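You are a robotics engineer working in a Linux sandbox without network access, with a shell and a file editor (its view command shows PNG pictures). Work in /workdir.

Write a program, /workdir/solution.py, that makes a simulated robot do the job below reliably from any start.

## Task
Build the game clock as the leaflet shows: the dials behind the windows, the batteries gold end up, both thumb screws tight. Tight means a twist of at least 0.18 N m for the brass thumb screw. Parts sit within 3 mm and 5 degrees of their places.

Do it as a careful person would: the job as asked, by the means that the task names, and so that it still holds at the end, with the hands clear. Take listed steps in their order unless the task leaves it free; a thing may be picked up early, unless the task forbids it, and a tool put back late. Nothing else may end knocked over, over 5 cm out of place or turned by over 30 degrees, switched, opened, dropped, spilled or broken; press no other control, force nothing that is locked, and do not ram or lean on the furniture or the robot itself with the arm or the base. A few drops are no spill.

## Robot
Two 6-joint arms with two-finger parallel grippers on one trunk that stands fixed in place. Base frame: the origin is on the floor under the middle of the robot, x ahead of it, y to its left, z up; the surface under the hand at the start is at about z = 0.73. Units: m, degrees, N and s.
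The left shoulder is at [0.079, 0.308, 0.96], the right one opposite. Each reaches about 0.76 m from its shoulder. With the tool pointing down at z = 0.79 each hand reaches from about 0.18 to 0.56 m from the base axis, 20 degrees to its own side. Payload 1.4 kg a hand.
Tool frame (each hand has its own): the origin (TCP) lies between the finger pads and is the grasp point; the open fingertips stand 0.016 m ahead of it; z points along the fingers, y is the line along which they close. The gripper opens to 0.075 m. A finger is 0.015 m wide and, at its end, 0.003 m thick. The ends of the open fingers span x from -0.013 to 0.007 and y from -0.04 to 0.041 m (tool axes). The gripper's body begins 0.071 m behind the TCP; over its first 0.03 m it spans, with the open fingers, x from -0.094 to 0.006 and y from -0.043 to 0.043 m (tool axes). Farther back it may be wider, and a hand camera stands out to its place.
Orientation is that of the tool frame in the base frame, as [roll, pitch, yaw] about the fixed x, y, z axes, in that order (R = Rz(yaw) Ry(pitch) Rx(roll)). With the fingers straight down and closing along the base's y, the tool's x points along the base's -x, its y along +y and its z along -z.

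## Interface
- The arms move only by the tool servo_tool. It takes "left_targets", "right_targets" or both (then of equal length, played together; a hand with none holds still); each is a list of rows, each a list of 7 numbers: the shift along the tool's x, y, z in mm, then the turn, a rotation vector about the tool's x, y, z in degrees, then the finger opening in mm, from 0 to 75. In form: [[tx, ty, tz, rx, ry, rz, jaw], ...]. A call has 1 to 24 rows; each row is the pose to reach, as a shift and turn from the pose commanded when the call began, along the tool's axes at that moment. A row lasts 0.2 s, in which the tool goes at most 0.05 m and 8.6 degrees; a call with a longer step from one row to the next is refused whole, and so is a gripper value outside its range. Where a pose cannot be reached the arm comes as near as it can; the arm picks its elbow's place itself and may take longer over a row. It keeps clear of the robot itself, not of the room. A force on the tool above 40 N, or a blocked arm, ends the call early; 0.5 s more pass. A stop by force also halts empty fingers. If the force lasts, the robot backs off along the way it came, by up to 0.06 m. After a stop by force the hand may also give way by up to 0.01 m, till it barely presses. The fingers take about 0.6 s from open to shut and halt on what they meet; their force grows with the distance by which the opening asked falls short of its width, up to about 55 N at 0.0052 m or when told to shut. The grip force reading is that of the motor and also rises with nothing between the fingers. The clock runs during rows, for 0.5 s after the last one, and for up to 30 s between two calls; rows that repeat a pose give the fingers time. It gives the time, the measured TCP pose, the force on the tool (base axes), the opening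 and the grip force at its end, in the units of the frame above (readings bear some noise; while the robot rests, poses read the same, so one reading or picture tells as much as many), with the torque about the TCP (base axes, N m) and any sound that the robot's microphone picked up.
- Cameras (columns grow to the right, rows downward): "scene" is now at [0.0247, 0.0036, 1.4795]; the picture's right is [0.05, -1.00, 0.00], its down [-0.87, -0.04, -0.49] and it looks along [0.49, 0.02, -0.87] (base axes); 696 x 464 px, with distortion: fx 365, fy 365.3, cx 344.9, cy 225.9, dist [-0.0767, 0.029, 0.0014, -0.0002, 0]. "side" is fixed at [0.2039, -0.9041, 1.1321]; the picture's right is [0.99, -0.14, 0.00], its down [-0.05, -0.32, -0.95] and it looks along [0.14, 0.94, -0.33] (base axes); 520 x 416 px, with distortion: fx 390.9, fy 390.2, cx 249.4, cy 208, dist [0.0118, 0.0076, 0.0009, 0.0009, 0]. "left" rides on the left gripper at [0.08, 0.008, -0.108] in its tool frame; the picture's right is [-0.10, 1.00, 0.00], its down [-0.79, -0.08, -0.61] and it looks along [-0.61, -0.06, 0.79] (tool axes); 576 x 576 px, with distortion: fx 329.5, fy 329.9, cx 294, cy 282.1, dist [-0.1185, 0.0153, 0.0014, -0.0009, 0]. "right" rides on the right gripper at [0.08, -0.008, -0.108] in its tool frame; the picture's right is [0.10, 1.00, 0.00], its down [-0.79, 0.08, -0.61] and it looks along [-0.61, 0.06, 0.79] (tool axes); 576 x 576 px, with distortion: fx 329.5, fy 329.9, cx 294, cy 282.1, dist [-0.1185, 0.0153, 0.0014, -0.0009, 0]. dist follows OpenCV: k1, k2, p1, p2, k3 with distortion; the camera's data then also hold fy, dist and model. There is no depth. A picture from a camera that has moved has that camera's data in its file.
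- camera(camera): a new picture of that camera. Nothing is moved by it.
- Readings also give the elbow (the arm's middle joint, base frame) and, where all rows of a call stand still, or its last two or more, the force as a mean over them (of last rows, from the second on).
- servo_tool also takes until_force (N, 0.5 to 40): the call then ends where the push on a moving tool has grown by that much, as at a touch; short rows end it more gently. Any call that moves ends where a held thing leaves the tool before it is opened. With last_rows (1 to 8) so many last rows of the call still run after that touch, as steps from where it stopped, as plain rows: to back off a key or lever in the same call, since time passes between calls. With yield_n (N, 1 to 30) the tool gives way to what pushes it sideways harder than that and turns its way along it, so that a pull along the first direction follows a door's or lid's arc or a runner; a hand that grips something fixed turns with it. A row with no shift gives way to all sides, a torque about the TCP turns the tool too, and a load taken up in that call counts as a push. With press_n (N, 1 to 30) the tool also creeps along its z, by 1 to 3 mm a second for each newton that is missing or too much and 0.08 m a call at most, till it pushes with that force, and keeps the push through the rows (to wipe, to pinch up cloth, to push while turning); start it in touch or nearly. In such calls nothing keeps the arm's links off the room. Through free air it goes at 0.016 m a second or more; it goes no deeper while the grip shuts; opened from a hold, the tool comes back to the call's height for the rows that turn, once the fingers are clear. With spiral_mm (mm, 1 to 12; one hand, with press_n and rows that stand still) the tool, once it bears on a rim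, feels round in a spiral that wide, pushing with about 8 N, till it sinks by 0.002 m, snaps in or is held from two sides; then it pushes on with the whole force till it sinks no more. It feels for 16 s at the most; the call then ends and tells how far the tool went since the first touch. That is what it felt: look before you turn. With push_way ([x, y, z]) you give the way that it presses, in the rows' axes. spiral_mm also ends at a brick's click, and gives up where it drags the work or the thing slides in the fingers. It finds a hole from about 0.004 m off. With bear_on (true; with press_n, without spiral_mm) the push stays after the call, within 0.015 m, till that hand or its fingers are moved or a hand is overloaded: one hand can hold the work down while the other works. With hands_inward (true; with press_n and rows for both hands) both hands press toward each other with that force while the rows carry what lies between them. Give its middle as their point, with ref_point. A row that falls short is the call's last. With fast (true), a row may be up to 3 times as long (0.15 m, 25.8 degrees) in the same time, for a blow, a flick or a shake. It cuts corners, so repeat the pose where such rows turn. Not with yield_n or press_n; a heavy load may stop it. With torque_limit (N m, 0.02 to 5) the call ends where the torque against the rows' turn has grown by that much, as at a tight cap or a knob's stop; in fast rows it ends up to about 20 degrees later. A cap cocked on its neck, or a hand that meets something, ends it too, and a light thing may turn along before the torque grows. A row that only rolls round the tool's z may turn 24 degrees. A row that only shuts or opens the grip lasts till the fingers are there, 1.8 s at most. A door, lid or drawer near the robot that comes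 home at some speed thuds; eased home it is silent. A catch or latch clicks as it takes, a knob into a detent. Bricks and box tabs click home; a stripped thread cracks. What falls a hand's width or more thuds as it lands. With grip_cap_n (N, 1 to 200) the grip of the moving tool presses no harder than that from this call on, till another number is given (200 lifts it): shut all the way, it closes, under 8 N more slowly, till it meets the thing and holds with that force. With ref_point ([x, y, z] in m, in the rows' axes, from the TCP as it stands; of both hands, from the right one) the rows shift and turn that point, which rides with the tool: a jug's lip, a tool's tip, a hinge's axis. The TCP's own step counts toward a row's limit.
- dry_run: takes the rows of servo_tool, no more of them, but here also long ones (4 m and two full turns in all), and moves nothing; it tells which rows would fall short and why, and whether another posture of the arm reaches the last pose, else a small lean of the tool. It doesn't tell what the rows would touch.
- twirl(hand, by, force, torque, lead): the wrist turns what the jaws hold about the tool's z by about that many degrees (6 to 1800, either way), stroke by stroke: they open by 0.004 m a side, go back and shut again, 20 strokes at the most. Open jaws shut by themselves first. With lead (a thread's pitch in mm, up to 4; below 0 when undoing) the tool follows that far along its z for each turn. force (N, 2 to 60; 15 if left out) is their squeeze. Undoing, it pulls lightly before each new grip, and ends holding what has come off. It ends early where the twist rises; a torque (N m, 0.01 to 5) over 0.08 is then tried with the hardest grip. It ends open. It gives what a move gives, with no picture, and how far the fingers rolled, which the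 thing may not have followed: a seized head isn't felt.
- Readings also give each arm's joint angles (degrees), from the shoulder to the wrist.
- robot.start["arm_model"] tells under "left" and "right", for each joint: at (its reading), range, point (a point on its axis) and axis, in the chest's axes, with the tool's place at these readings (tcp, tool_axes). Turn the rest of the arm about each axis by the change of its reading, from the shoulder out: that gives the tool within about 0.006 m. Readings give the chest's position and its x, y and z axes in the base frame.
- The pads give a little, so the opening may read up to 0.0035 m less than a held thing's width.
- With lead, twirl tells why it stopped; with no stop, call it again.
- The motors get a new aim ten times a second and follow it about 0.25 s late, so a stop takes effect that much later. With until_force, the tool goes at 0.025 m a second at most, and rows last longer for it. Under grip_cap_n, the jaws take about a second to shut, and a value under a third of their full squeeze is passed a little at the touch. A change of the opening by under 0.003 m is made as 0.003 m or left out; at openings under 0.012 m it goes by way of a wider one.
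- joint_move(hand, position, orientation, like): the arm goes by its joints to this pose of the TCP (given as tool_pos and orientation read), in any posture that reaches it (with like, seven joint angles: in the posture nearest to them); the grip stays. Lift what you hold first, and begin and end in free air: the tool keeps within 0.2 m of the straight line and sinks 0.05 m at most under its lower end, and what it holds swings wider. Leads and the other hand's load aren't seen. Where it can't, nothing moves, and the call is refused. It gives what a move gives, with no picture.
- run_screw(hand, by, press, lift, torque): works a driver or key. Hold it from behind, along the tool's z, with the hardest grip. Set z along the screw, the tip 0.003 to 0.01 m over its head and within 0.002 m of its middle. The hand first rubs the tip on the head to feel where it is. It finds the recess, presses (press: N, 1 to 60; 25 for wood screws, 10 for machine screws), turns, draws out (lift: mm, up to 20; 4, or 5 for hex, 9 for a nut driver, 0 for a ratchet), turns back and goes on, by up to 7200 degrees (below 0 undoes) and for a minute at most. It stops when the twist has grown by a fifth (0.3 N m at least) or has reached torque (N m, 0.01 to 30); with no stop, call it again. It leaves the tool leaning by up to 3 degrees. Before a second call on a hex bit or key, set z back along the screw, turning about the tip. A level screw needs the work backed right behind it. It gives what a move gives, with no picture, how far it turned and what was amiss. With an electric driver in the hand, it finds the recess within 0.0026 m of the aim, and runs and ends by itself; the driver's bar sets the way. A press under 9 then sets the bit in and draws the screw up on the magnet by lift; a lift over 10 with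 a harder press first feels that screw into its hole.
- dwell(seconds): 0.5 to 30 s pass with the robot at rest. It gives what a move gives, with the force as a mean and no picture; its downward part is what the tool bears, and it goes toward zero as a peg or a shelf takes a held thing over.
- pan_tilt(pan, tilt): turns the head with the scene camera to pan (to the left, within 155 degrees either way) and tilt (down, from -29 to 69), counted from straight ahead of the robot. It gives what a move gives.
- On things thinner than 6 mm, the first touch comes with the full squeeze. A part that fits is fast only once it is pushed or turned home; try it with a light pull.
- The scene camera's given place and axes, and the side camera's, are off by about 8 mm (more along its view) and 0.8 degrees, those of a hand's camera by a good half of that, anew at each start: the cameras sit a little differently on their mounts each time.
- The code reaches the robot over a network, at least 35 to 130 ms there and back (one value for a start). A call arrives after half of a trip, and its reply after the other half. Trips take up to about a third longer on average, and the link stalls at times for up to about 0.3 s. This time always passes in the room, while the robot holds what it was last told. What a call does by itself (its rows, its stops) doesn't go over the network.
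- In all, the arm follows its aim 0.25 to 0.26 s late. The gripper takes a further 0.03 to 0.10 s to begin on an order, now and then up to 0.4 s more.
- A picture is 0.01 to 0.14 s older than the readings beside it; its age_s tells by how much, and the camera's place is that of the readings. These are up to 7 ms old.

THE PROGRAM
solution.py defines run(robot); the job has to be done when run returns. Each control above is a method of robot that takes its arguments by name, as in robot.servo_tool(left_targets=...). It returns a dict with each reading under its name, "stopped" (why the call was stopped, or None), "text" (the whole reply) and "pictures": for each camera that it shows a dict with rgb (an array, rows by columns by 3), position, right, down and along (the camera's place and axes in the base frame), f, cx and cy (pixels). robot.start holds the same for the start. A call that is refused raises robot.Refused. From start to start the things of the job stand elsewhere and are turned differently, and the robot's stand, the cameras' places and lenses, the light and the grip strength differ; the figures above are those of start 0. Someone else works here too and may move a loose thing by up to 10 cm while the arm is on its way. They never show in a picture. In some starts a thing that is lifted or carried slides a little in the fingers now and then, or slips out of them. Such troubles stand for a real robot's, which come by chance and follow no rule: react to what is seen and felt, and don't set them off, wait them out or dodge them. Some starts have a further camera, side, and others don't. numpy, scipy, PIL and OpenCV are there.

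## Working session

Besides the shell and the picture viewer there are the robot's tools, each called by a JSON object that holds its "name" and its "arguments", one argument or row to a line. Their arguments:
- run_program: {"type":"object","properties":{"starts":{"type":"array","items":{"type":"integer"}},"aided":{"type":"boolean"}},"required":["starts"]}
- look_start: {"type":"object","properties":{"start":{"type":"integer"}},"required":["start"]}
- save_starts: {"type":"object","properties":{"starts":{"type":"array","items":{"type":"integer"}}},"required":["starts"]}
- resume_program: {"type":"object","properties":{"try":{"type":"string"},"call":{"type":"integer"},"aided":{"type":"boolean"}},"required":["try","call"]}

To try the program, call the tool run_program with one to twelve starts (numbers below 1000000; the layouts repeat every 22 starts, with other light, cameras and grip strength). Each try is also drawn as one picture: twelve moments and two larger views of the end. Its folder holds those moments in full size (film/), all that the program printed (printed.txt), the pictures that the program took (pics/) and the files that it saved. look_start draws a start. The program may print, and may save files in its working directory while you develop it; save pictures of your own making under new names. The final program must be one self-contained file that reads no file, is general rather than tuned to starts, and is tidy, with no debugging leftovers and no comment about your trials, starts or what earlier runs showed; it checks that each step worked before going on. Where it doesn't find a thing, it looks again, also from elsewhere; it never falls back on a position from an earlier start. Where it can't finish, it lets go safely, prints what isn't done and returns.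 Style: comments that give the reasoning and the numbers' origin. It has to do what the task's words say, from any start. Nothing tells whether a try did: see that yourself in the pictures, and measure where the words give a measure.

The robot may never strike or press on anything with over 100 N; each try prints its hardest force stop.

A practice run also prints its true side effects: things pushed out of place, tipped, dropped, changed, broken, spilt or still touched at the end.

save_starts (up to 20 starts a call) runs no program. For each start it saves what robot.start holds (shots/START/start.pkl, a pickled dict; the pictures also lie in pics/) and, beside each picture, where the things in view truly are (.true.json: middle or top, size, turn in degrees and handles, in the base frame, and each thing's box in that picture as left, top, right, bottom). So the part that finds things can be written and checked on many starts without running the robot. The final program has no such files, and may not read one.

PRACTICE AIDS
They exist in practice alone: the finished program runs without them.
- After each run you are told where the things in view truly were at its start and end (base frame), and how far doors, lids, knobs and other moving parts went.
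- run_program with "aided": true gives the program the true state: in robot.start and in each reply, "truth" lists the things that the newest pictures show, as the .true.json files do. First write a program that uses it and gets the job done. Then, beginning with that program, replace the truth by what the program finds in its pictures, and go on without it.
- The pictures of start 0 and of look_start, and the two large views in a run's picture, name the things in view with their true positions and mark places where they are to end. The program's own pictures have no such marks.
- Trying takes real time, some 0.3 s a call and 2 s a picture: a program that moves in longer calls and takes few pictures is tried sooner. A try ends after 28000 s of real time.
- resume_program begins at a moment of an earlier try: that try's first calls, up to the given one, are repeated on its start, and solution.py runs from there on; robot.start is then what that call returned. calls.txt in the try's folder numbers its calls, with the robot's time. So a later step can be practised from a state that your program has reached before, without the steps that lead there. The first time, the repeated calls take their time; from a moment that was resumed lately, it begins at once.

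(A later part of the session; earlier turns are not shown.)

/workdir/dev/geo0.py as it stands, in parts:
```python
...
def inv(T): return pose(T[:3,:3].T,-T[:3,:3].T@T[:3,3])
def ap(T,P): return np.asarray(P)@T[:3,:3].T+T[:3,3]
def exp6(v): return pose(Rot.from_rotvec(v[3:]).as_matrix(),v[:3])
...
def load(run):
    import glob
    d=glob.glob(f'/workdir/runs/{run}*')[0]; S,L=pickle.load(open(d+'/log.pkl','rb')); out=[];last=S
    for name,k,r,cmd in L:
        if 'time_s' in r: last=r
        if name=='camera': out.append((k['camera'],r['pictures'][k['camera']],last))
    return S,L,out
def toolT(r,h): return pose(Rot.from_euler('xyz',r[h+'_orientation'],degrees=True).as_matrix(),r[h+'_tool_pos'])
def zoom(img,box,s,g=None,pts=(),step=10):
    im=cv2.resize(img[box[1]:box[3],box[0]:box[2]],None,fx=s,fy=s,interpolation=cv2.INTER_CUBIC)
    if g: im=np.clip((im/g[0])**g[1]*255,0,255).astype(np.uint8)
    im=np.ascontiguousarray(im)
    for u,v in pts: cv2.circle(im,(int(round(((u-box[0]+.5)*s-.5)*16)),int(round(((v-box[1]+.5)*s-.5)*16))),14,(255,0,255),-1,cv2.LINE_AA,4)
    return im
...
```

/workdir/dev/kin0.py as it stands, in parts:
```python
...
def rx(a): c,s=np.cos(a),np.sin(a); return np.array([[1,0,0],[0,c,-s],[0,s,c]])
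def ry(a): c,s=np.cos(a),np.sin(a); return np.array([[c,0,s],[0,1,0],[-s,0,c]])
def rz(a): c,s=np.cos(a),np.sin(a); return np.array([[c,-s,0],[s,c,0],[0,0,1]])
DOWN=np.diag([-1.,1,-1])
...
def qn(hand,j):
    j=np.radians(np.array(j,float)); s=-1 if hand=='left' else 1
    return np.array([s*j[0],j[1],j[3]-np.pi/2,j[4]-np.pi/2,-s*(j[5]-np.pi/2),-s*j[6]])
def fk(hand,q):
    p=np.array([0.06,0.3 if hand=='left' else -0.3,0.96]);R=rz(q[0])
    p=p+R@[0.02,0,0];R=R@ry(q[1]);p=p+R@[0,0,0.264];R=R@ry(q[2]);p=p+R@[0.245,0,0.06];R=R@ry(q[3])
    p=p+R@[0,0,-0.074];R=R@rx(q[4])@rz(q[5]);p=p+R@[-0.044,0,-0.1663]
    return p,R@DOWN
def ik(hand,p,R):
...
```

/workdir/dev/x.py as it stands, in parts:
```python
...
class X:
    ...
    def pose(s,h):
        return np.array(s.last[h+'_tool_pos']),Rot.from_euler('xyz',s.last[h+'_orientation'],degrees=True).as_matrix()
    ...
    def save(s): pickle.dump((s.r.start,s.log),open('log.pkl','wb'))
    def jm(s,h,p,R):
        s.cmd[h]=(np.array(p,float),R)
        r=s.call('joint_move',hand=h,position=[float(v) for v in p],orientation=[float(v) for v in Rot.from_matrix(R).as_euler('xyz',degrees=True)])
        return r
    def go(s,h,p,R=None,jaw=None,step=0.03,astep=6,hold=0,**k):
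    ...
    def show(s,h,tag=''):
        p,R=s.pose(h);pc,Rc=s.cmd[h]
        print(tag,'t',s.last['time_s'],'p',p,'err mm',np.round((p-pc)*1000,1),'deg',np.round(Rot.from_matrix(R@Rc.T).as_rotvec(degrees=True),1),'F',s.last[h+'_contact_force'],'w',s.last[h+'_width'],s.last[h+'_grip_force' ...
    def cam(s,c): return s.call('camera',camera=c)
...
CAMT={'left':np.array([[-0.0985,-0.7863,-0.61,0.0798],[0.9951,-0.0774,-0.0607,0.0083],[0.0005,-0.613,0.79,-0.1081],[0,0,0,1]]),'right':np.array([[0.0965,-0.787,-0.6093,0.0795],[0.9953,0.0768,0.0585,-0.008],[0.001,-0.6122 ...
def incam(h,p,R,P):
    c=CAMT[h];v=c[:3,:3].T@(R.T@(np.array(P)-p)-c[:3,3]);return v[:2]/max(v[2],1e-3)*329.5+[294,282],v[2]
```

```bash
cd /workdir/dev; cat > t5.py <<'EOF'
from geo0 import *
from x import CAMT
Tc=pose(rz(np.radians(-91)),[.49,.108,.7315])
def frames(hand,q):
    p=np.array([0.06,0.3 if hand=='left' else -0.3,0.96]);R=rz(q[0]);O=[p];A=[R[:,2]]
    p=p+R@[0.02,0,0];O.append(p);A.append(R[:,1]);R=R@ry(q[1]);p=p+R@[0,0,0.264];O.append(p);A.append(R[:,1]);R=R@ry(q[2]);p=p+R@[0.245,0,0.06];O.append(p);A.append(R[:,1]);R=R@ry(q[3])
    p=p+R@[0,0,-0.074];O.append(p);A.append(R[:,0]);R=R@rx(q[4]);O.append(p);A.append(R[:,2]);R=R@rz(q[5])
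    return np.array(O),np.array(A),R
def grav(hand,q):
    O,A,R=frames(hand,q);C=[(O[1]+O[2])/2,(O[2]+O[3])/2,(O[3]+O[4])/2,O[4]+R@[0,0,-.03],O[4]+R@[-.008,0,-.085]];m=[1.47,.98,.47,.4,.6]
    return np.array([sum(A[j]@np.cross(C[i]-O[j],[0,0,-9.81*m[i]]) for i in range(5) if i+1>=j) for j in range(6)])
def ortho(T):
    U,_,V=np.linalg.svd(T[:3,:3]);return pose(U@V,T[:3,3])
def data(run,h):
    D=[d for d in pickle.load(open(run+'.pnp','rb')) if d[0]==h and d[4]<.4]
    Q=np.array([qn(h,d[2][h+'_joint angles']) for d in D]);G=np.array([grav(h,q) for q in Q])
    return D,Q,G
if __name__=='__main__':
  for mode in ['off','off+flex','off+flex+back']:
    print(mode)
    for run in ['006_start4','006_start26','006_start48']:
      for h in ['left','right']:
        D,Q,G=data(run,h);C=ortho(CAMT[h])
        def f(v,raw=False):
            o=[]
            for d,q,g in zip(D,Q,G):
                dq=v[:6]+('flex' in mode)*v[12:18]*g+('back' in mode)*v[18:24]*np.tanh(g/.05)
                p,R=fk(h,q+np.radians(dq));T=inv(pose(R,p)@C@exp6(np.r_[v[6:9]/1000,np.radians(v[9:12])]))@Tc@exp6(np.r_[v[24:26]/1000,0,0,0,np.radians(v[26])])
                mid=np.array([0,0,.07]);e=np.r_[(ap(T,mid)-ap(d[3],mid))*1000,Rot.from_matrix(T[:3,:3]@d[3][:3,:3].T).as_rotvec(degrees=True)];o.append(e)
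            if raw: return np.array(o)
            return np.r_[(np.array(o)/[1,1,1.5,.4,.4,.3]).ravel(),v/np.r_[[3]*6,[4]*3,[.5]*3,[1]*6,[.5]*6,.5,.5,.4]]
        s=least_squares(f,np.zeros(27),loss='soft_l1');e=f(s.x,True)
        pr=lambda a:' '.join('%5.2f'%x for x in a)
        print(run[4:],h[0],'rms',pr(1.48*np.median(np.abs(e),0)),'| off',pr(s.x[:6]),'| cam',pr(s.x[6:12]),*(['| flex',pr(s.x[13:17])] if 'flex' in mode else []),*(['| back',pr(s.x[21:24])] if 'back' in mode else []))
EOF
python3 t5.py
```

```text
off
start4 l rms  0.86  1.14  0.95  0.25  0.36  0.26 | off -0.31  0.06  0.11 -1.21  0.54 -1.84 | cam  1.31 -0.71 -9.90  0.15  0.25  0.18
start4 r rms  1.68  1.13  1.29  0.14  0.24  0.12 | off -0.89  0.44  0.27  2.54  1.08 -0.68 | cam  3.68 -0.62 -1.55 -0.06  0.12  0.00
start26 l rms  0.94  1.17  1.24  0.26  0.38  0.25 | off -0.26  0.13  0.01 -1.23  0.51 -2.50 | cam  0.83  3.02 -11.88 -0.16  0.36  0.30
start26 r rms  1.62  1.75  1.11  0.22  0.23  0.13 | off -0.77  0.43  0.53  2.30  1.04 -0.69 | cam  4.13 -1.05 -4.32 -0.11  0.13  0.00
start48 l rms  0.97  0.84  1.03  0.27  0.41  0.27 | off -0.39  0.03  0.12 -1.26  0.68 -2.41 | cam -1.20 -3.10 -5.44 -0.15  0.52  0.62
start48 r rms  1.66  1.44  1.32  0.19  0.26  0.09 | off -0.84  0.48  0.39  2.36  1.06 -0.50 | cam -3.20 -5.57  6.81 -0.41 -0.45 -0.14
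off+flex
start4 l rms  0.80  0.96  1.01  0.29  0.41  0.19 | off -0.42 -0.77  1.44 -1.23  0.53 -1.80 | cam  1.21 -0.48 -9.51  0.17  0.23  0.17 | flex  0.05 -0.16  0.18 -0.06
start4 r rms  1.41  1.04  1.67  0.16  0.30  0.12 | off -1.10  1.44 -1.51  2.66  1.13 -0.60 | cam  3.79 -0.06 -2.35 -0.06  0.10 -0.02 | flex -0.05  0.23 -0.29  0.32
start26 l rms  0.69  0.82  1.02  0.31  0.41  0.22 | off -0.37 -0.74  0.20 -1.19  0.50 -2.48 | cam  0.67  3.47 -11.70 -0.14  0.33  0.29 | flex  0.06  0.06 -0.05 -0.06
start26 r rms  1.26  1.60  1.42  0.29  0.28  0.13 | off -1.01  1.34 -1.62  2.49  1.07 -0.63 | cam  4.20 -0.97 -4.26 -0.09  0.13 -0.00 | flex -0.05  0.27 -0.10 -0.02
start48 l rms  0.51  1.11  0.83  0.31  0.36  0.22 | off -0.47 -0.67  2.06 -1.31  0.65 -2.39 | cam -1.26 -3.35 -4.61 -0.12  0.52  0.63 | flex  0.04 -0.32  0.46 -0.01
start48 r rms  1.71  1.55  1.52  0.21  0.27  0.13 | off -1.00  1.20 -1.26  2.48  1.09 -0.44 | cam -3.16 -5.30  6.47 -0.40 -0.46 -0.15 | flex -0.04  0.22 -0.15  0.17
off+flex+back
start4 l rms  0.80  1.00  1.08  0.29  0.44  0.17 | off -0.43 -0.73  1.70 -1.16  0.52 -1.78 | cam  1.16 -0.42 -9.51  0.16  0.24  0.18 | flex  0.06 -0.21  0.17  0.17 | back -0.07 -0.05 -0.16
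start4 r rms  1.49  1.02  1.75  0.16  0.28  0.14 | off -1.10  1.45 -1.55  2.65  1.13 -0.61 | cam  3.77 -0.02 -2.34 -0.09  0.09 -0.02 | flex -0.06  0.24 -0.34  0.86 | back  0.06 -0.09  0.03
start26 l rms  0.64  0.75  0.92  0.28  0.43  0.26 | off -0.39 -0.69  0.37 -1.10  0.51 -2.44 | cam  0.61  3.59 -11.78 -0.16  0.34  0.30 | flex  0.07  0.04 -0.09  0.40 | back -0.08 -0.10 -0.13
start26 r rms  1.31  1.47  1.52  0.31  0.26  0.15 | off -1.03  1.42 -1.73  2.47  1.07 -0.64 | cam  4.18 -0.85 -4.35 -0.12  0.12 -0.01 | flex -0.05  0.29 -0.18  0.54 | back  0.05 -0.10  0.09
start48 l rms  0.52  1.10  0.84  0.31  0.36  0.22 | off -0.47 -0.68  1.88 -1.24  0.65 -2.40 | cam -1.25 -3.34 -4.62 -0.12  0.52  0.63 | flex  0.04 -0.29  0.45  0.00 | back -0.06 -0.01  0.01
start48 r rms  1.68  1.47  1.49  0.21  0.26  0.12 | off -1.02  1.25 -1.39  2.47  1.10 -0.44 | cam -3.19 -5.24  6.42 -0.43 -0.47 -0.15 | flex -0.04  0.24 -0.21  0.71 | back  0.05 -0.10 -0.01
```

```bash
cd /workdir/dev; cat > t6.py <<'EOF'
from t5 import *
pr=lambda a:' '.join('%5.2f'%x for x in a)
for mode in ['off','off+hyst','off+sin','off+base','off+base+sin+flex']:
    print(mode)
    for run in ['006_start4','006_start48']:
      S,L,P=load(run)
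      for h in ['left','right']:
        D,Q,G=data(run,h);C=ortho(CAMT[h])
        cm={r['time_s']:ik(h,*cmd[h]) for n,k,r,cmd in L if 'time_s' in r};Sg=np.array([np.clip((cm[d[2]['time_s']]-q)/.004,-1,1) for d,q in zip(D,Q)])
        def f(v,raw=False):
            o=[]
            for d,q,g,sg in zip(D,Q,G,Sg):
                dq=v[:6]+('flex' in mode)*v[12:18]*g+('hyst' in mode)*v[18:24]*sg+('sin' in mode)*(v[27:33]*np.sin(q)+v[33:39]*np.cos(q))
                p,R=fk(h,q+np.radians(dq));B=exp6(('base' in mode)*np.r_[v[39:42]/1000,np.radians(v[42:45])]);sh=pose(None,[.06,.3 if h=='left' else -.3,.92])
                T=inv(sh@B@inv(sh)@pose(R,p)@C@exp6(np.r_[v[6:9]/1000,np.radians(v[9:12])]))@Tc@exp6(np.r_[v[24:26]/1000,0,0,0,np.radians(v[26])])
                mid=np.array([0,0,.07]);e=np.r_[(ap(T,mid)-ap(d[3],mid))*1000,Rot.from_matrix(T[:3,:3]@d[3][:3,:3].T).as_rotvec(degrees=True)];o.append(e)
            if raw: return np.array(o)
            return np.r_[(np.array(o)/[.5,.5,1,.3,.3,.2]).ravel(),v/np.r_[[3]*6,[6]*3,[.5]*3,[1]*6,[.5]*6,.5,.5,.4,[1]*12,3,3,3,1,1,1]]
        s=least_squares(f,np.zeros(45),loss='soft_l1',max_nfev=12);e=f(s.x,True)
        print(run[4:],h[0],'rms',pr(1.48*np.median(np.abs(e),0)),'| off',pr(s.x[:6]),*(['| flex',pr(s.x[13:17])] if 'flex' in mode else []),*(['| hyst',pr(s.x[18:24])] if 'hyst' in mode else []),*(['| sin',pr(s.x[27:39])] if 'sin' in mode else []),*(['| base',pr(s.x[39:45])] if 'base' in mode else []))
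        if mode=='off' and run=='006_start4' and h=='left':
            for a,q,sg in list(zip(e,Q,Sg))[:16]: print('    ',pr(a),'  q',np.degrees(q).round(0),sg.round(0))
EOF
python3 t6.py
```

```text
off
start4 l rms  0.97  1.19  0.88  0.26  0.36  0.24 | off  0.23  0.24  0.03 -1.35  0.58 -1.80
      0.91 -0.57 -0.14 -0.12  0.09 -0.05   q [-25.   5.  10. -26.  -3. -16.] [-1.  1. -1. -1. -1. -1.]
      1.66 -0.62 -0.60 -0.12  0.28 -0.06   q [-25.   6.  11. -26.  -3. -16.] [-1. -1. -1. -1. -1. -1.]
     -2.17  0.58  0.84 -0.18 -0.21  0.12   q [-25.   5.   9. -27.  -4. -17.] [1. 1. 1. 1. 1. 1.]
      0.85 -0.04 -0.77  0.13  0.41  0.04   q [-28.  24.  -8. -37.   1. -40.] [-1.  1. -1. -1.  1. -1.]
      0.06 -1.14  0.65 -0.05  0.17 -0.13   q [-29.  20.  14. -59.  11. -58.] [-1. -1.  1. -1.  1. -1.]
     -0.07 -0.62 -1.70  0.18  0.44  0.05   q [-37.   2.  14. -33.   1. -59.] [-0. -1. -1.  1. -1. -1.]
     -0.57 -0.94 -0.46  0.20  0.09  0.05   q [-48. -13.  40. -56.  18. -45.] [-1. -1.  1. -1.  1.  1.]
      0.69 -1.06 -0.12 -0.12  0.15  0.21   q [-48. -13.  42. -57.  17. -45.] [-1. -1. -1. -0.  1.  1.]
     -0.27  2.08  0.28  0.03  0.14  0.26   q [-48. -14.  40. -56.  18. -45.] [-0.  1.  1. -1. -0.  0.]
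      0.14  1.48  1.14 -0.40 -0.02  0.44   q [-48. -17.  50. -65.  19. -39.] [-1. -1.  1. -1.  1.  1.]
     -0.64  1.84  0.31 -0.23 -0.08  0.08   q [-22.  -6.  34. -65.  14. -16.] [-0.  1. -1.  1. -1.  1.]
      1.34 -1.64 -0.24  0.37  0.63 -0.02   q [-44.   0.  24. -38.  24.  11.] [-1.  1. -1.  1.  1.  1.]
      0.33 -0.55  0.11  0.33  0.32  0.14   q [-56.  -8.  36. -59.  25.  -6.] [-1. -1.  1. -1.  1. -1.]
      1.30  0.06 -0.15  0.30  0.38  0.32   q [-56.  -9.  36. -59.  26.  -7.] [-1.  1.  1. -1. -1.  1.]
     -1.38  0.80  0.39  0.19  0.30  0.46   q [-56.  -8.  38. -60.  25.  -7.] [-0. -1. -1.  1.  1.  0.]
     -0.70  1.09 -0.05 -0.30 -0.08 -0.15   q [-16. -18.  37. -40.   1.  30.] [ 0. -1.  1.  1. -1.  1.]
start4 r rms  1.61  1.01  1.37  0.13  0.26  0.10 | off -1.04  0.33  0.45  2.49  1.12 -0.59
start48 l rms  0.95  0.83  0.98  0.28  0.41  0.25 | off -0.36  0.05  0.04 -1.23  0.66 -1.93
start48 r rms  1.53  1.60  1.20  0.18  0.24  0.10 | off -0.58  0.18  0.79  2.28  1.08 -1.59
off+hyst
start4 l rms  0.66  0.76  0.75  0.23  0.36  0.33 | off  0.11  0.33 -0.17 -1.20  0.63 -1.73 | hyst -0.15 -0.02 -0.01 -0.03 -0.03  0.02
start4 r rms  0.77  1.15  1.16  0.16  0.21  0.12 | off -1.02  0.44  0.41  2.39  1.10 -0.39 | hyst -0.14 -0.04  0.02  0.02 -0.12 -0.03
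start48 l rms  0.65  1.07  1.46  0.46  0.33  0.29 | off -0.60 -0.57  0.50 -1.09  0.68 -1.50 | hyst -0.10  0.03 -0.06 -0.03 -0.12 -0.06
start48 r rms  1.87  1.15  1.83  0.24  0.22  0.17 | off -1.09  1.74  0.49  0.73  1.06  0.18 | hyst -0.16 -0.11 -0.06  0.01 -0.11 -0.02
off+sin
start4 l rms  0.68  1.01  0.92  0.33  0.42  0.17 | off -1.32 -0.46  0.72 -0.52  0.47 -1.80 | sin -0.36  0.73  0.20  0.47  0.15  0.06  0.92 -0.01 -0.35 -0.32  0.02  0.06
start4 r rms  1.14  1.20  0.96  0.13  0.28  0.14 | off -1.22  1.17 -1.36  3.49  1.39 -0.24 | sin -0.57  0.20  0.58  0.41 -0.62  0.06  0.64 -0.34  0.70 -0.23 -0.25  0.00
start48 l rms  0.54  0.96  0.86  0.32  0.36  0.19 | off -1.12 -0.61  0.26 -0.70  1.33 -2.34 | sin -0.29  0.55  0.19  0.22  0.06 -0.04  0.69  0.31 -0.12 -0.26 -0.73 -0.23
start48 r rms  1.27  0.93  0.84  0.17  0.23  0.15 | off -0.72  0.92 -1.22  3.02  0.88 -0.61 | sin -1.06  0.38  0.52 -0.13 -0.56  0.12  0.53 -0.03  0.40  0.02  0.16  0.01
off+base
start4 l rms  0.62  0.77  0.96  0.18  0.29  0.16 | off -0.16  1.00 -0.16 -1.12  0.32 -1.62 | base -2.77 -0.06 -0.70 -0.09 -0.89  0.01
start4 r rms  1.28  1.21  0.97  0.17  0.24  0.14 | off -0.81  0.96  0.88  2.22  1.64 -0.77 | base  7.59  0.82  2.00  0.01 -0.93 -0.08
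start48 l rms  0.71  1.16  1.61  0.46  0.31  0.16 | off -0.28  0.18  0.28 -1.18  0.57 -1.52 | base -2.01  0.79 -0.25 -0.14 -0.53 -0.24
start48 r rms  1.47  1.11  0.89  0.16  0.13  0.19 | off -0.76  1.47  0.92  2.16  1.71 -0.65 | base  8.85  0.90  0.22  0.34 -1.33 -0.07
off+base+sin+flex
start4 l rms  0.59  0.82  0.70  0.19  0.21  0.17 | off -0.83  0.84  0.40  0.17 -0.05 -1.64 | flex  0.02 -0.21  0.10 -0.38 | sin -0.40  0.26  0.26  0.37 -0.34 -0.04  0.54 -0.32  0.03 -0.52  0.38  0.13 | base -7.09  0.46 -3.84 -0.04 -0.88 -0.07
start4 r rms  0.95  1.00  1.46  0.20  0.22  0.15 | off -0.44  0.44  0.25  1.89  0.75 -1.29 | flex  0.04 -0.24  0.36  0.25 | sin -0.85 -0.14  0.37 -0.66 -0.54  0.14  0.29  0.36  0.25  0.71  0.65 -0.02 | base  0.38  0.19  0.25 -0.28 -0.22 -0.40
start48 l rms  0.92  1.82  1.40  1.04  0.36  0.27 | off -0.27 -0.52  0.09 -0.18  0.31 -0.88 | flex  0.07  0.05 -0.12  0.14 | sin  0.28  0.40  0.23  0.02 -0.40 -0.11 -0.03 -0.46  0.10 -0.32  0.31 -0.27 | base -0.26  0.10 -0.04 -0.05 -0.65 -0.26
start48 r rms  2.05  1.76  0.97  0.22  0.44  0.21 | off -0.40  0.65  0.10  0.53  0.48  0.20 | flex  0.00  0.03 -0.02 -0.11 | sin -0.53 -0.37  0.08  0.04  0.32 -0.04  0.00  0.73  0.02  0.55  0.52 -0.09 | base  0.26  0.10 -0.03 -0.26  0.72 -0.39
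```

```bash
cd /workdir
cat > solution.py <<'EOF'
import sys; sys.path.insert(0,'/workdir/dev')
from x import *
def run(robot):
    x=X(robot)
    try:
        x.jm('right',[0.28,-0.4,0.98],DOWN); x.jm('left',[0.3,0.35,0.98],DOWN)
        h='left'
        # fine steps
        p=np.array([0.40,0.10,0.93]); x.goq(h,ik(h,p,DOWN)); x.log.append(('mark','fine',{},None))
        for dz in list(range(0,-60,-2))+list(range(-60,0,2)): x.go(h,p+[0,0,dz/1000],DOWN)
        q=ik(h,p,DOWN); x.log.append(('mark','joint',{},None))
        for d in list(np.arange(0,1.6,.08))+list(np.arange(1.6,-.8,-.08)): x.goq(h,q+np.radians(d))
        x.log.append(('mark','inside',{},None))
        for p,R in [([0.485,0.10,0.87],rz(-1.57)@DOWN),([0.485,0.04,0.87],rz(-1.57)@DOWN),([0.46,0.08,0.87],rz(-1.9)@DOWN),([0.52,0.108,0.86],rz(-.4)@ry(-.1)@DOWN),([0.55,0.14,0.87],rz(-.4)@ry(-.3)@DOWN),([0.49,0.15,0.865],rz(1.4)@DOWN),([0.485,0.2,0.865],rz(1.57)@DOWN)]:
            q=ik(h,np.array(p),R)
            if q is None: print('no',p); continue
            x.goq(h,ik(h,np.array([0.44,0.12,0.91]),rz(-.45)@rz(-q[5]*0+q[5])@DOWN)); x.goq(h,q,hold=1)
            for i in range(3): x.cam(h)
        x.log.append(('mark','gripper',{},None))
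        x.goq(h,ik(h,np.array([0.33,0.1,0.93]),DOWN))
        pr=np.array([0.30,-0.10,1.10]);Rr=rz(1.2)@ry(-.85)@DOWN
        x.goq('right',ik('right',pr,Rr))
        for yaw in [-2.2,-1.9,-1.2,-.4,.4,1.2]:
            p=np.array([0.35,0.05,0.88]);R=rz(yaw)@DOWN
            x.goq(h,ik(h,p,R),jaw=75 if yaw!=-1.9 else 14,hold=3); x.cam('right')
        for j in [75,60,45,30,20,14,8,3,0]:
            x.goq(h,ik(h,np.array([0.33,0.1,0.9]),DOWN),jaw=j,hold=4); x.cam(h); x.show(h,j)
        x.goq('right',ik('right',np.array([0.35,-0.25,0.9]),DOWN))
        for j in [75,45,14,0]:
            x.go('right',[0.35,-0.25,0.9],jaw=j,hold=4); x.cam('right'); x.show('right',j)
    finally: x.save()
EOF
cd dev; python3 -c "
from x import *
pr=np.array([0.30,-0.10,1.10]);Rr=rz(1.2)@ry(-.85)@DOWN
print(ik('right',pr,Rr))
for z in [.86,.95,1.05]: print(incam('right',pr,Rr,[.35,.05,z]))
for yaw in [-2.2,-1.9,-1.2,-.4,.4,1.2]: print(ik('left',np.array([0.35,0.05,0.88]),rz(yaw)@DOWN))
"
```

```text
[ 0.4943 -0.2794  0.1759 -0.6106  0.5089  0.5123]
(array([310.8311,  33.5467]), np.float64(0.3080104966638596))
(array([303.9743, 126.4603]), np.float64(0.30224207962992483))
(array([296.0419, 233.9474]), np.float64(0.29583272736999733))
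[-0.8244  0.5018  0.0244 -0.5261 -0.     -1.3756]
[-0.8133  0.5485 -0.0478 -0.5007 -0.     -1.0867]
[-0.7604  0.6304 -0.1787 -0.4517 -0.     -0.4396]
[-0.6797  0.6416 -0.197  -0.4446 -0.      0.2797]
[-0.6138  0.5598 -0.0655 -0.4943 -0.      1.0138]
[-0.5993  0.4341  0.1255 -0.5596 -0.      1.7993]
```

{"name": "run_program", "arguments": {
  "starts": [26]
}}

```text
start 26: the program ran to its end; ended at 161 s after 180 calls; force stops 0; side effects: none; picture: runs/007_start26/film.png
truly, at the start (base frame, m): wooden clock case middle [0.49, 0.108, 0.782], turned -91.0 degrees; clear dial pane middle [0.512, 0.359, 0.778], turned -95.0 degrees; clock movement middle [0.32, 0.229, 0.768], turned -27.0 degrees; blue battery middle [0.249, 0.305, 0.755], turned -123.0 degrees; black clock plunger middle [0.581, 0.224, 0.75], turned -90.0 degrees; clock movement middle [0.589, -0.026, 0.768], turned -131.0 degrees; blue battery middle [0.56, 0.104, 0.755], turned -31.0 degrees; white clock plunger middle [0.401, -0.19, 0.75], turned 169.0 degrees; orange rocker bar middle [0.277, 0.084, 0.734], turned 117.0 degrees; wooden clock top middle [0.509, -0.229, 0.745], turned -90.0 degrees; brass thumb screw middle [0.405, 0.265, 0.739], turned 79.0 degrees; brass thumb screw middle [0.605, -0.164, 0.739], turned -30.0 degrees; small parts holder middle [0.31, 0.37, 0.741], turned -90.0 degrees; small parts holder middle [0.31, -0.23, 0.741], turned -90.0 degrees; rocker rest middle [0.345, 0.07, 0.736], turned -90.0 degrees; pane holder middle [0.513, 0.359, 0.74], turned -95.0 degrees
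truly, at the end (base frame, m): wooden clock case middle [0.49, 0.108, 0.782], turned -91.0 degrees; clear dial pane middle [0.512, 0.359, 0.778], turned -95.0 degrees; clock movement middle [0.32, 0.229, 0.768], turned -27.0 degrees; blue battery middle [0.249, 0.305, 0.755], turned -123.0 degrees; black clock plunger middle [0.581, 0.224, 0.75], turned -90.0 degrees; clock movement middle [0.589, -0.026, 0.768], turned -131.0 degrees; blue battery middle [0.56, 0.104, 0.755], turned -31.0 degrees; white clock plunger middle [0.401, -0.19, 0.75], turned 169.0 degrees; orange rocker bar middle [0.277, 0.084, 0.734], turned 117.0 degrees; wooden clock top middle [0.509, -0.229, 0.745], turned -90.0 degrees; brass thumb screw middle [0.405, 0.265, 0.739], turned 79.0 degrees; brass thumb screw middle [0.605, -0.164, 0.739], turned -30.0 degrees; rocker rest middle [0.345, 0.07, 0.736], turned -90.0 degrees; small parts holder middle [0.31, -0.23, 0.741], turned -90.0 degrees; small parts holder middle [0.31, 0.37, 0.741], turned -90.0 degrees; pane holder middle [0.513, 0.359, 0.74], turned -95.0 degrees
no [0.485, 0.04, 0.87]
no [0.52, 0.108, 0.86]
75 t 135.8 p [0.327  0.0991 0.8937] err mm [-3.  -0.9 -6.3] deg [0.6 0.8 0.1] F [-1.6, 0.8, -1.6] w 0.0748 0.1 None
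60 t 137.6 p [0.3273 0.099  0.8938] err mm [-2.7 -1.  -6.2] deg [0.6 0.7 0.1] F [0.3, -0.7, -0.9] w 0.0596 0.1 None
45 t 139.5 p [0.3274 0.099  0.8939] err mm [-2.6 -1.  -6.1] deg [0.6 0.7 0.1] F [-0.3, -1.0, -1.4] w 0.0448 0.1 None
30 t 141.3 p [0.3275 0.099  0.8941] err mm [-2.5 -1.  -5.9] deg [0.6 0.6 0.1] F [0.2, 0.5, -0.7] w 0.0297 0.1 None
20 t 143.1 p [0.3277 0.0989 0.8939] err mm [-2.3 -1.1 -6.1] deg [0.6 0.6 0.1] F [0.5, -0.9, -1.5] w 0.0196 0.1 None
14 t 145.0 p [0.3278 0.0989 0.894 ] err mm [-2.2 -1.1 -6. ] deg [0.5 0.6 0.1] F [0.6, -1.5, -0.4] w 0.0137 0.0 None
8 t 146.7 p [0.3276 0.099  0.8941] err mm [-2.4 -1.  -5.9] deg [0.6 0.7 0.1] F [0.0, 0.3, -1.1] w 0.0073 0.1 None
3 t 148.7 p [0.3276 0.0991 0.8943] err mm [-2.4 -0.9 -5.7] deg [0.6 0.7 0.1] F [-0.3, -0.4, -1.9] w 0.0028 0.2 None
0 t 150.3 p [0.3279 0.0991 0.8944] err mm [-2.1 -0.9 -5.6] deg [0.5 0.6 0.1] F [0.9, -0.6, -0.8] w 0.0 42.4 None
75 t 155.1 p [ 0.3516 -0.2471  0.9023] err mm [1.6 2.9 2.3] deg [ 0.5 -0.9  0.6] F [-1.7, 0.1, 0.4] w 0.075 0.1 None
45 t 156.9 p [ 0.3517 -0.2472  0.9022] err mm [1.7 2.8 2.2] deg [ 0.5 -0.9  0.6] F [0.1, 0.6, 1.3] w 0.0451 0.1 None
14 t 158.7 p [ 0.3516 -0.2471  0.9022] err mm [1.6 2.9 2.2] deg [ 0.5 -0.9  0.6] F [0.7, 0.4, 1.4] w 0.014 0.1 None
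0 t 160.6 p [ 0.3515 -0.2471  0.9021] err mm [1.5 2.9 2.1] deg [ 0.5 -0.9  0.6] F [0.9, -0.4, 1.6] w 0.0 42.5 None
```

```bash
cd /workdir/dev; cat > t7.py <<'EOF'
from geo0 import *
S,L,P=load('007');mode=None;D={}
for name,k,r,cmd in L:
    if name=='mark': mode=k;continue
    if mode in('fine','joint'):
        T=toolT(r,'left');D.setdefault(mode,[]).append(np.r_[np.degrees(ik('left',*cmd['left'])),np.degrees(ik('left',T[:3,3],T[:3,:3])),cmd['left'][0]*1000,T[:3,3]*1000])
im=np.full((700,1500,3),255,np.uint8)
for i,m in enumerate(D):
    A=np.array(D[m])
    for j in range(6):
        x0=j*250;y0=i*350;c=A[:,j]-A[0,j];e=A[:,6+j]-A[:,j]
        cv2.line(im,(x0,y0+175),(x0+245,y0+175),(0,0,0));cv2.line(im,(x0,y0),(x0,y0+350),(0,0,0))
        for g in(-1,-.5,.5,1): cv2.line(im,(x0,int(y0+175-g*130)),(x0+245,int(y0+175-g*130)),(220,220,220))
        xs=x0+10+(c-c.min())/(np.ptp(c)+1e-6)*230
        for k,(a,b) in enumerate(zip(xs,e)): cv2.circle(im,(int(a),int(y0+175-b*130)),2,(255,0,0) if k<(30 if i==0 else 20) else (0,0,255),-1)
        cv2.putText(im,'%.1f'%np.ptp(c),(x0+5,y0+20),0,.6,(0,0,0))
save('a',im)
g=[p['rgb'] for h,p,r in P if h=='right'][:6]
save('b',np.vstack([np.hstack([zoom(a,(150,0,450,290),2,(200,.6)) for a in g[i:i+3]]) for i in(0,3)]))
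EOF
python3 t7.py
```

```text
(no output)
```

View /workdir/v/a.png

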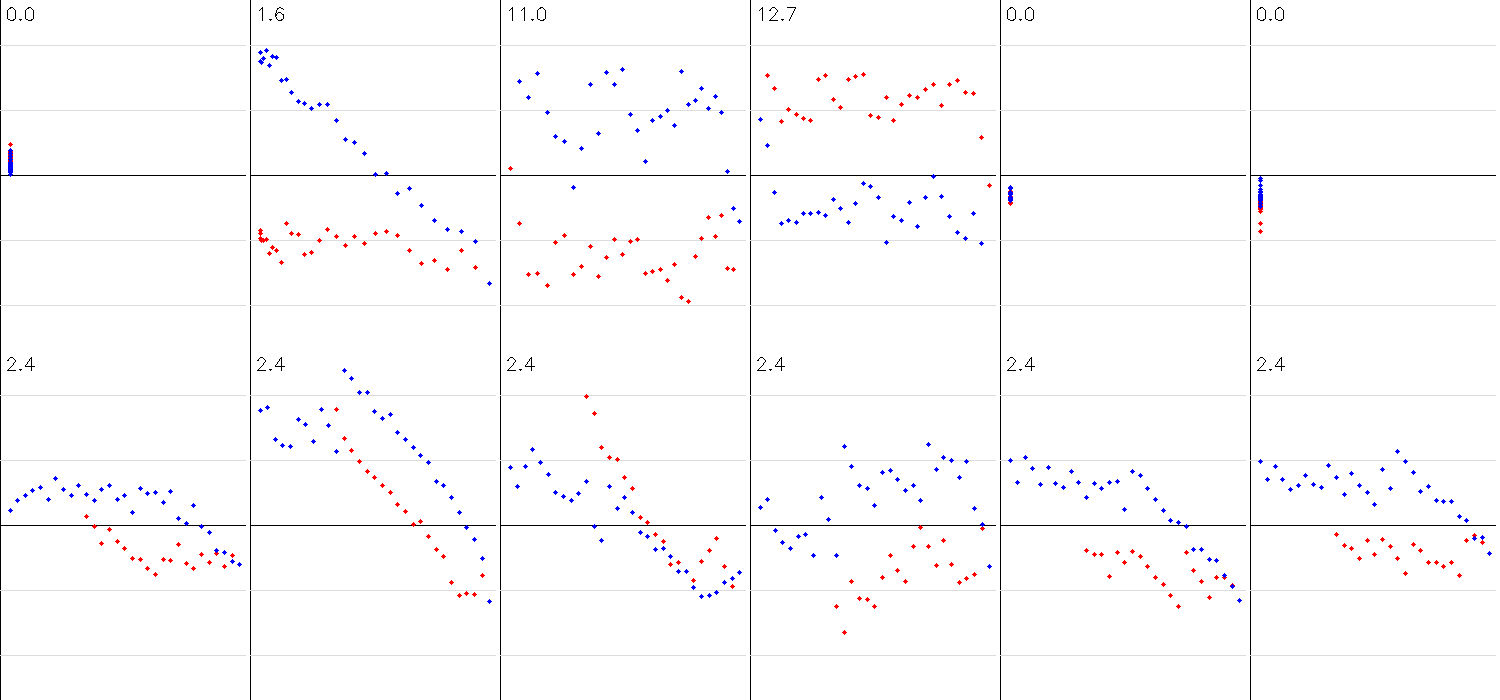

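View /workdir/v/b.png

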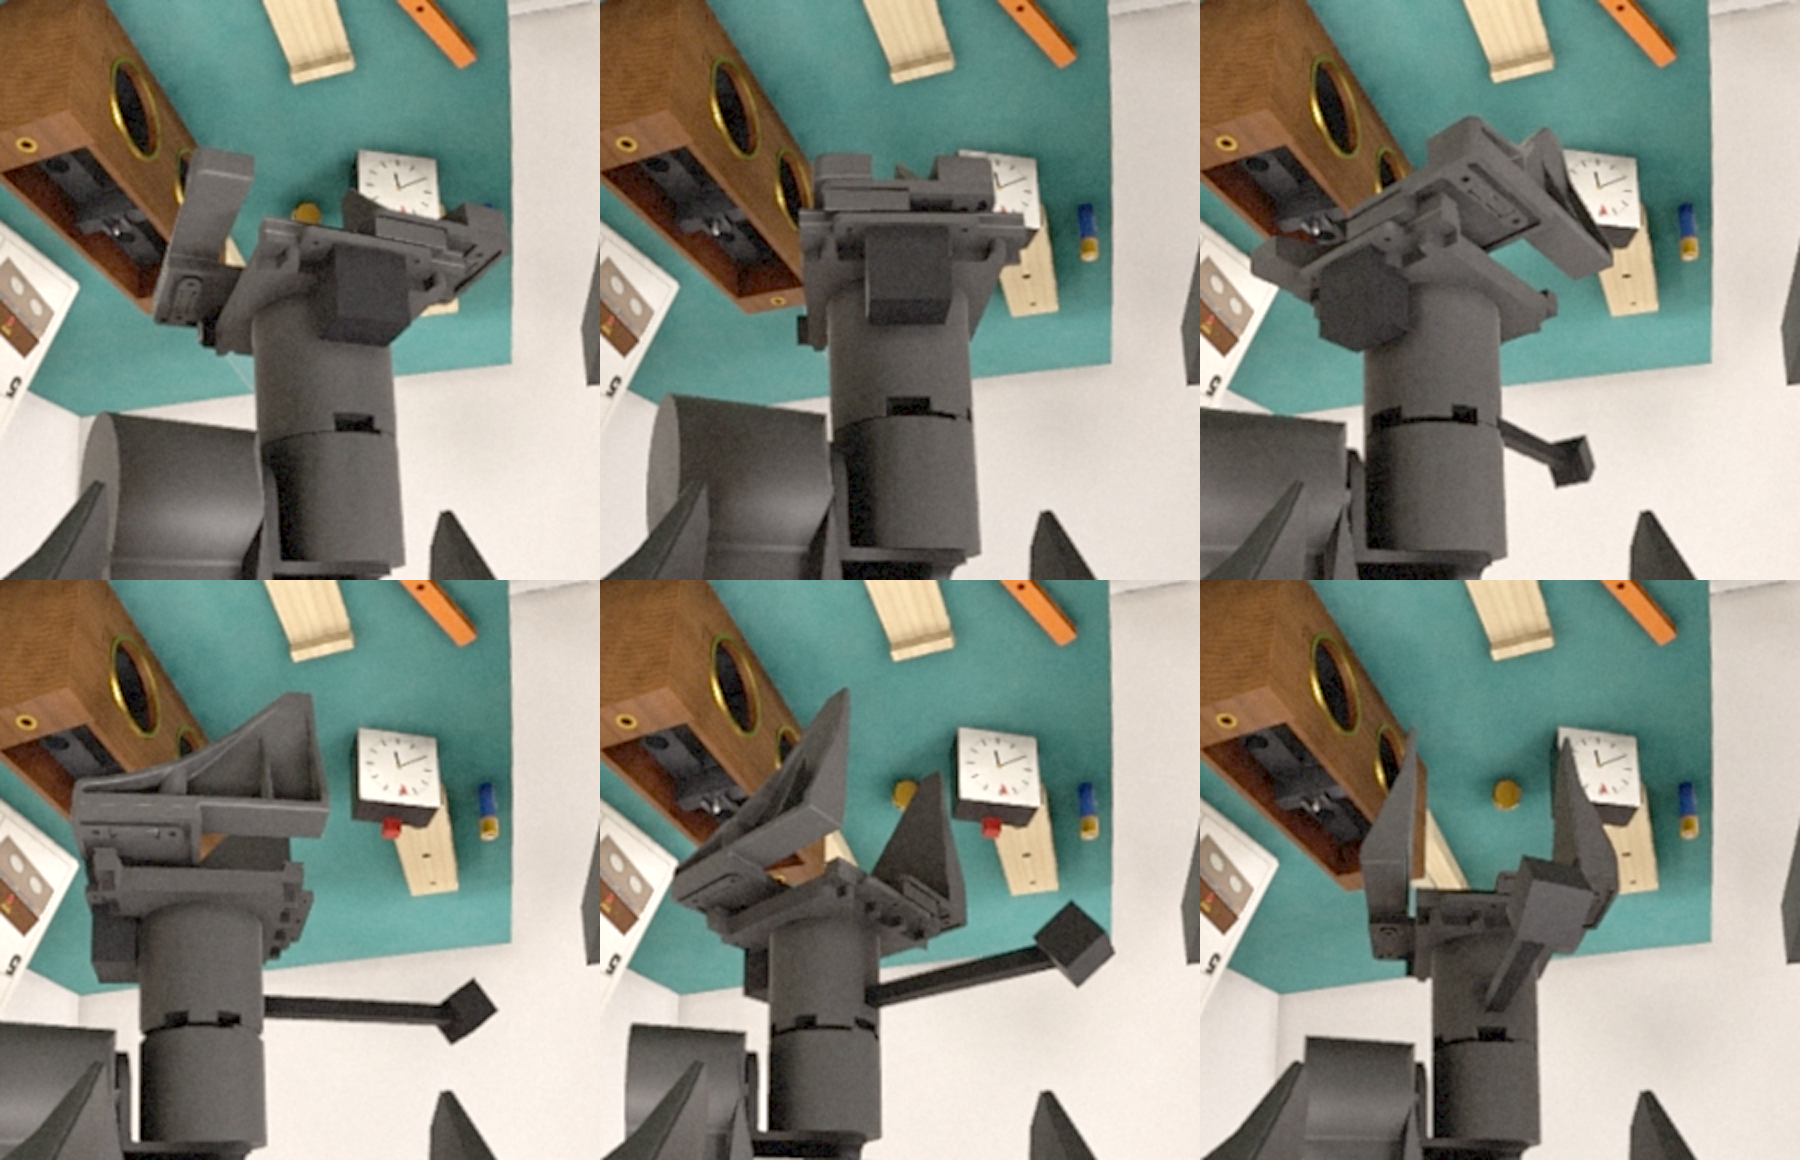

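```bash
cd /workdir/dev; cat > t8.py <<'EOF'
from geo0 import *
S,L,P=load('007')
g=[(p,r) for h,p,r in P if h=='left'][-9:]
def grid(im,box,s,step=20):
    for u in range((box[0]//step+1)*step,box[2],step):
        X=int((u-box[0]+.5)*s);cv2.line(im,(X,0),(X,8),(255,0,0));cv2.putText(im,str(u),(X-12,20),0,.4,(255,0,0))
    for v in range((box[1]//step+1)*step,box[3],step):
        Y=int((v-box[1]+.5)*s);cv2.line(im,(0,Y),(8,Y),(255,0,0));cv2.putText(im,str(v),(10,Y+4),0,.4,(255,0,0))
    return im
if __name__=='__main__':
  b=(60,220,540,480)
  save('a',np.vstack([grid(zoom(g[i][0]['rgb'],b,2,(120,.8)),b,2) for i in(0,3,8)]))
  b=(170,40,420,180);r=[p for h,p,r in P if h=='right']
  save('b',grid(zoom(r[3]['rgb'],b,5,(150,.7)),b,5))
EOF
python3 t8.py
```

```text
(no output)
```

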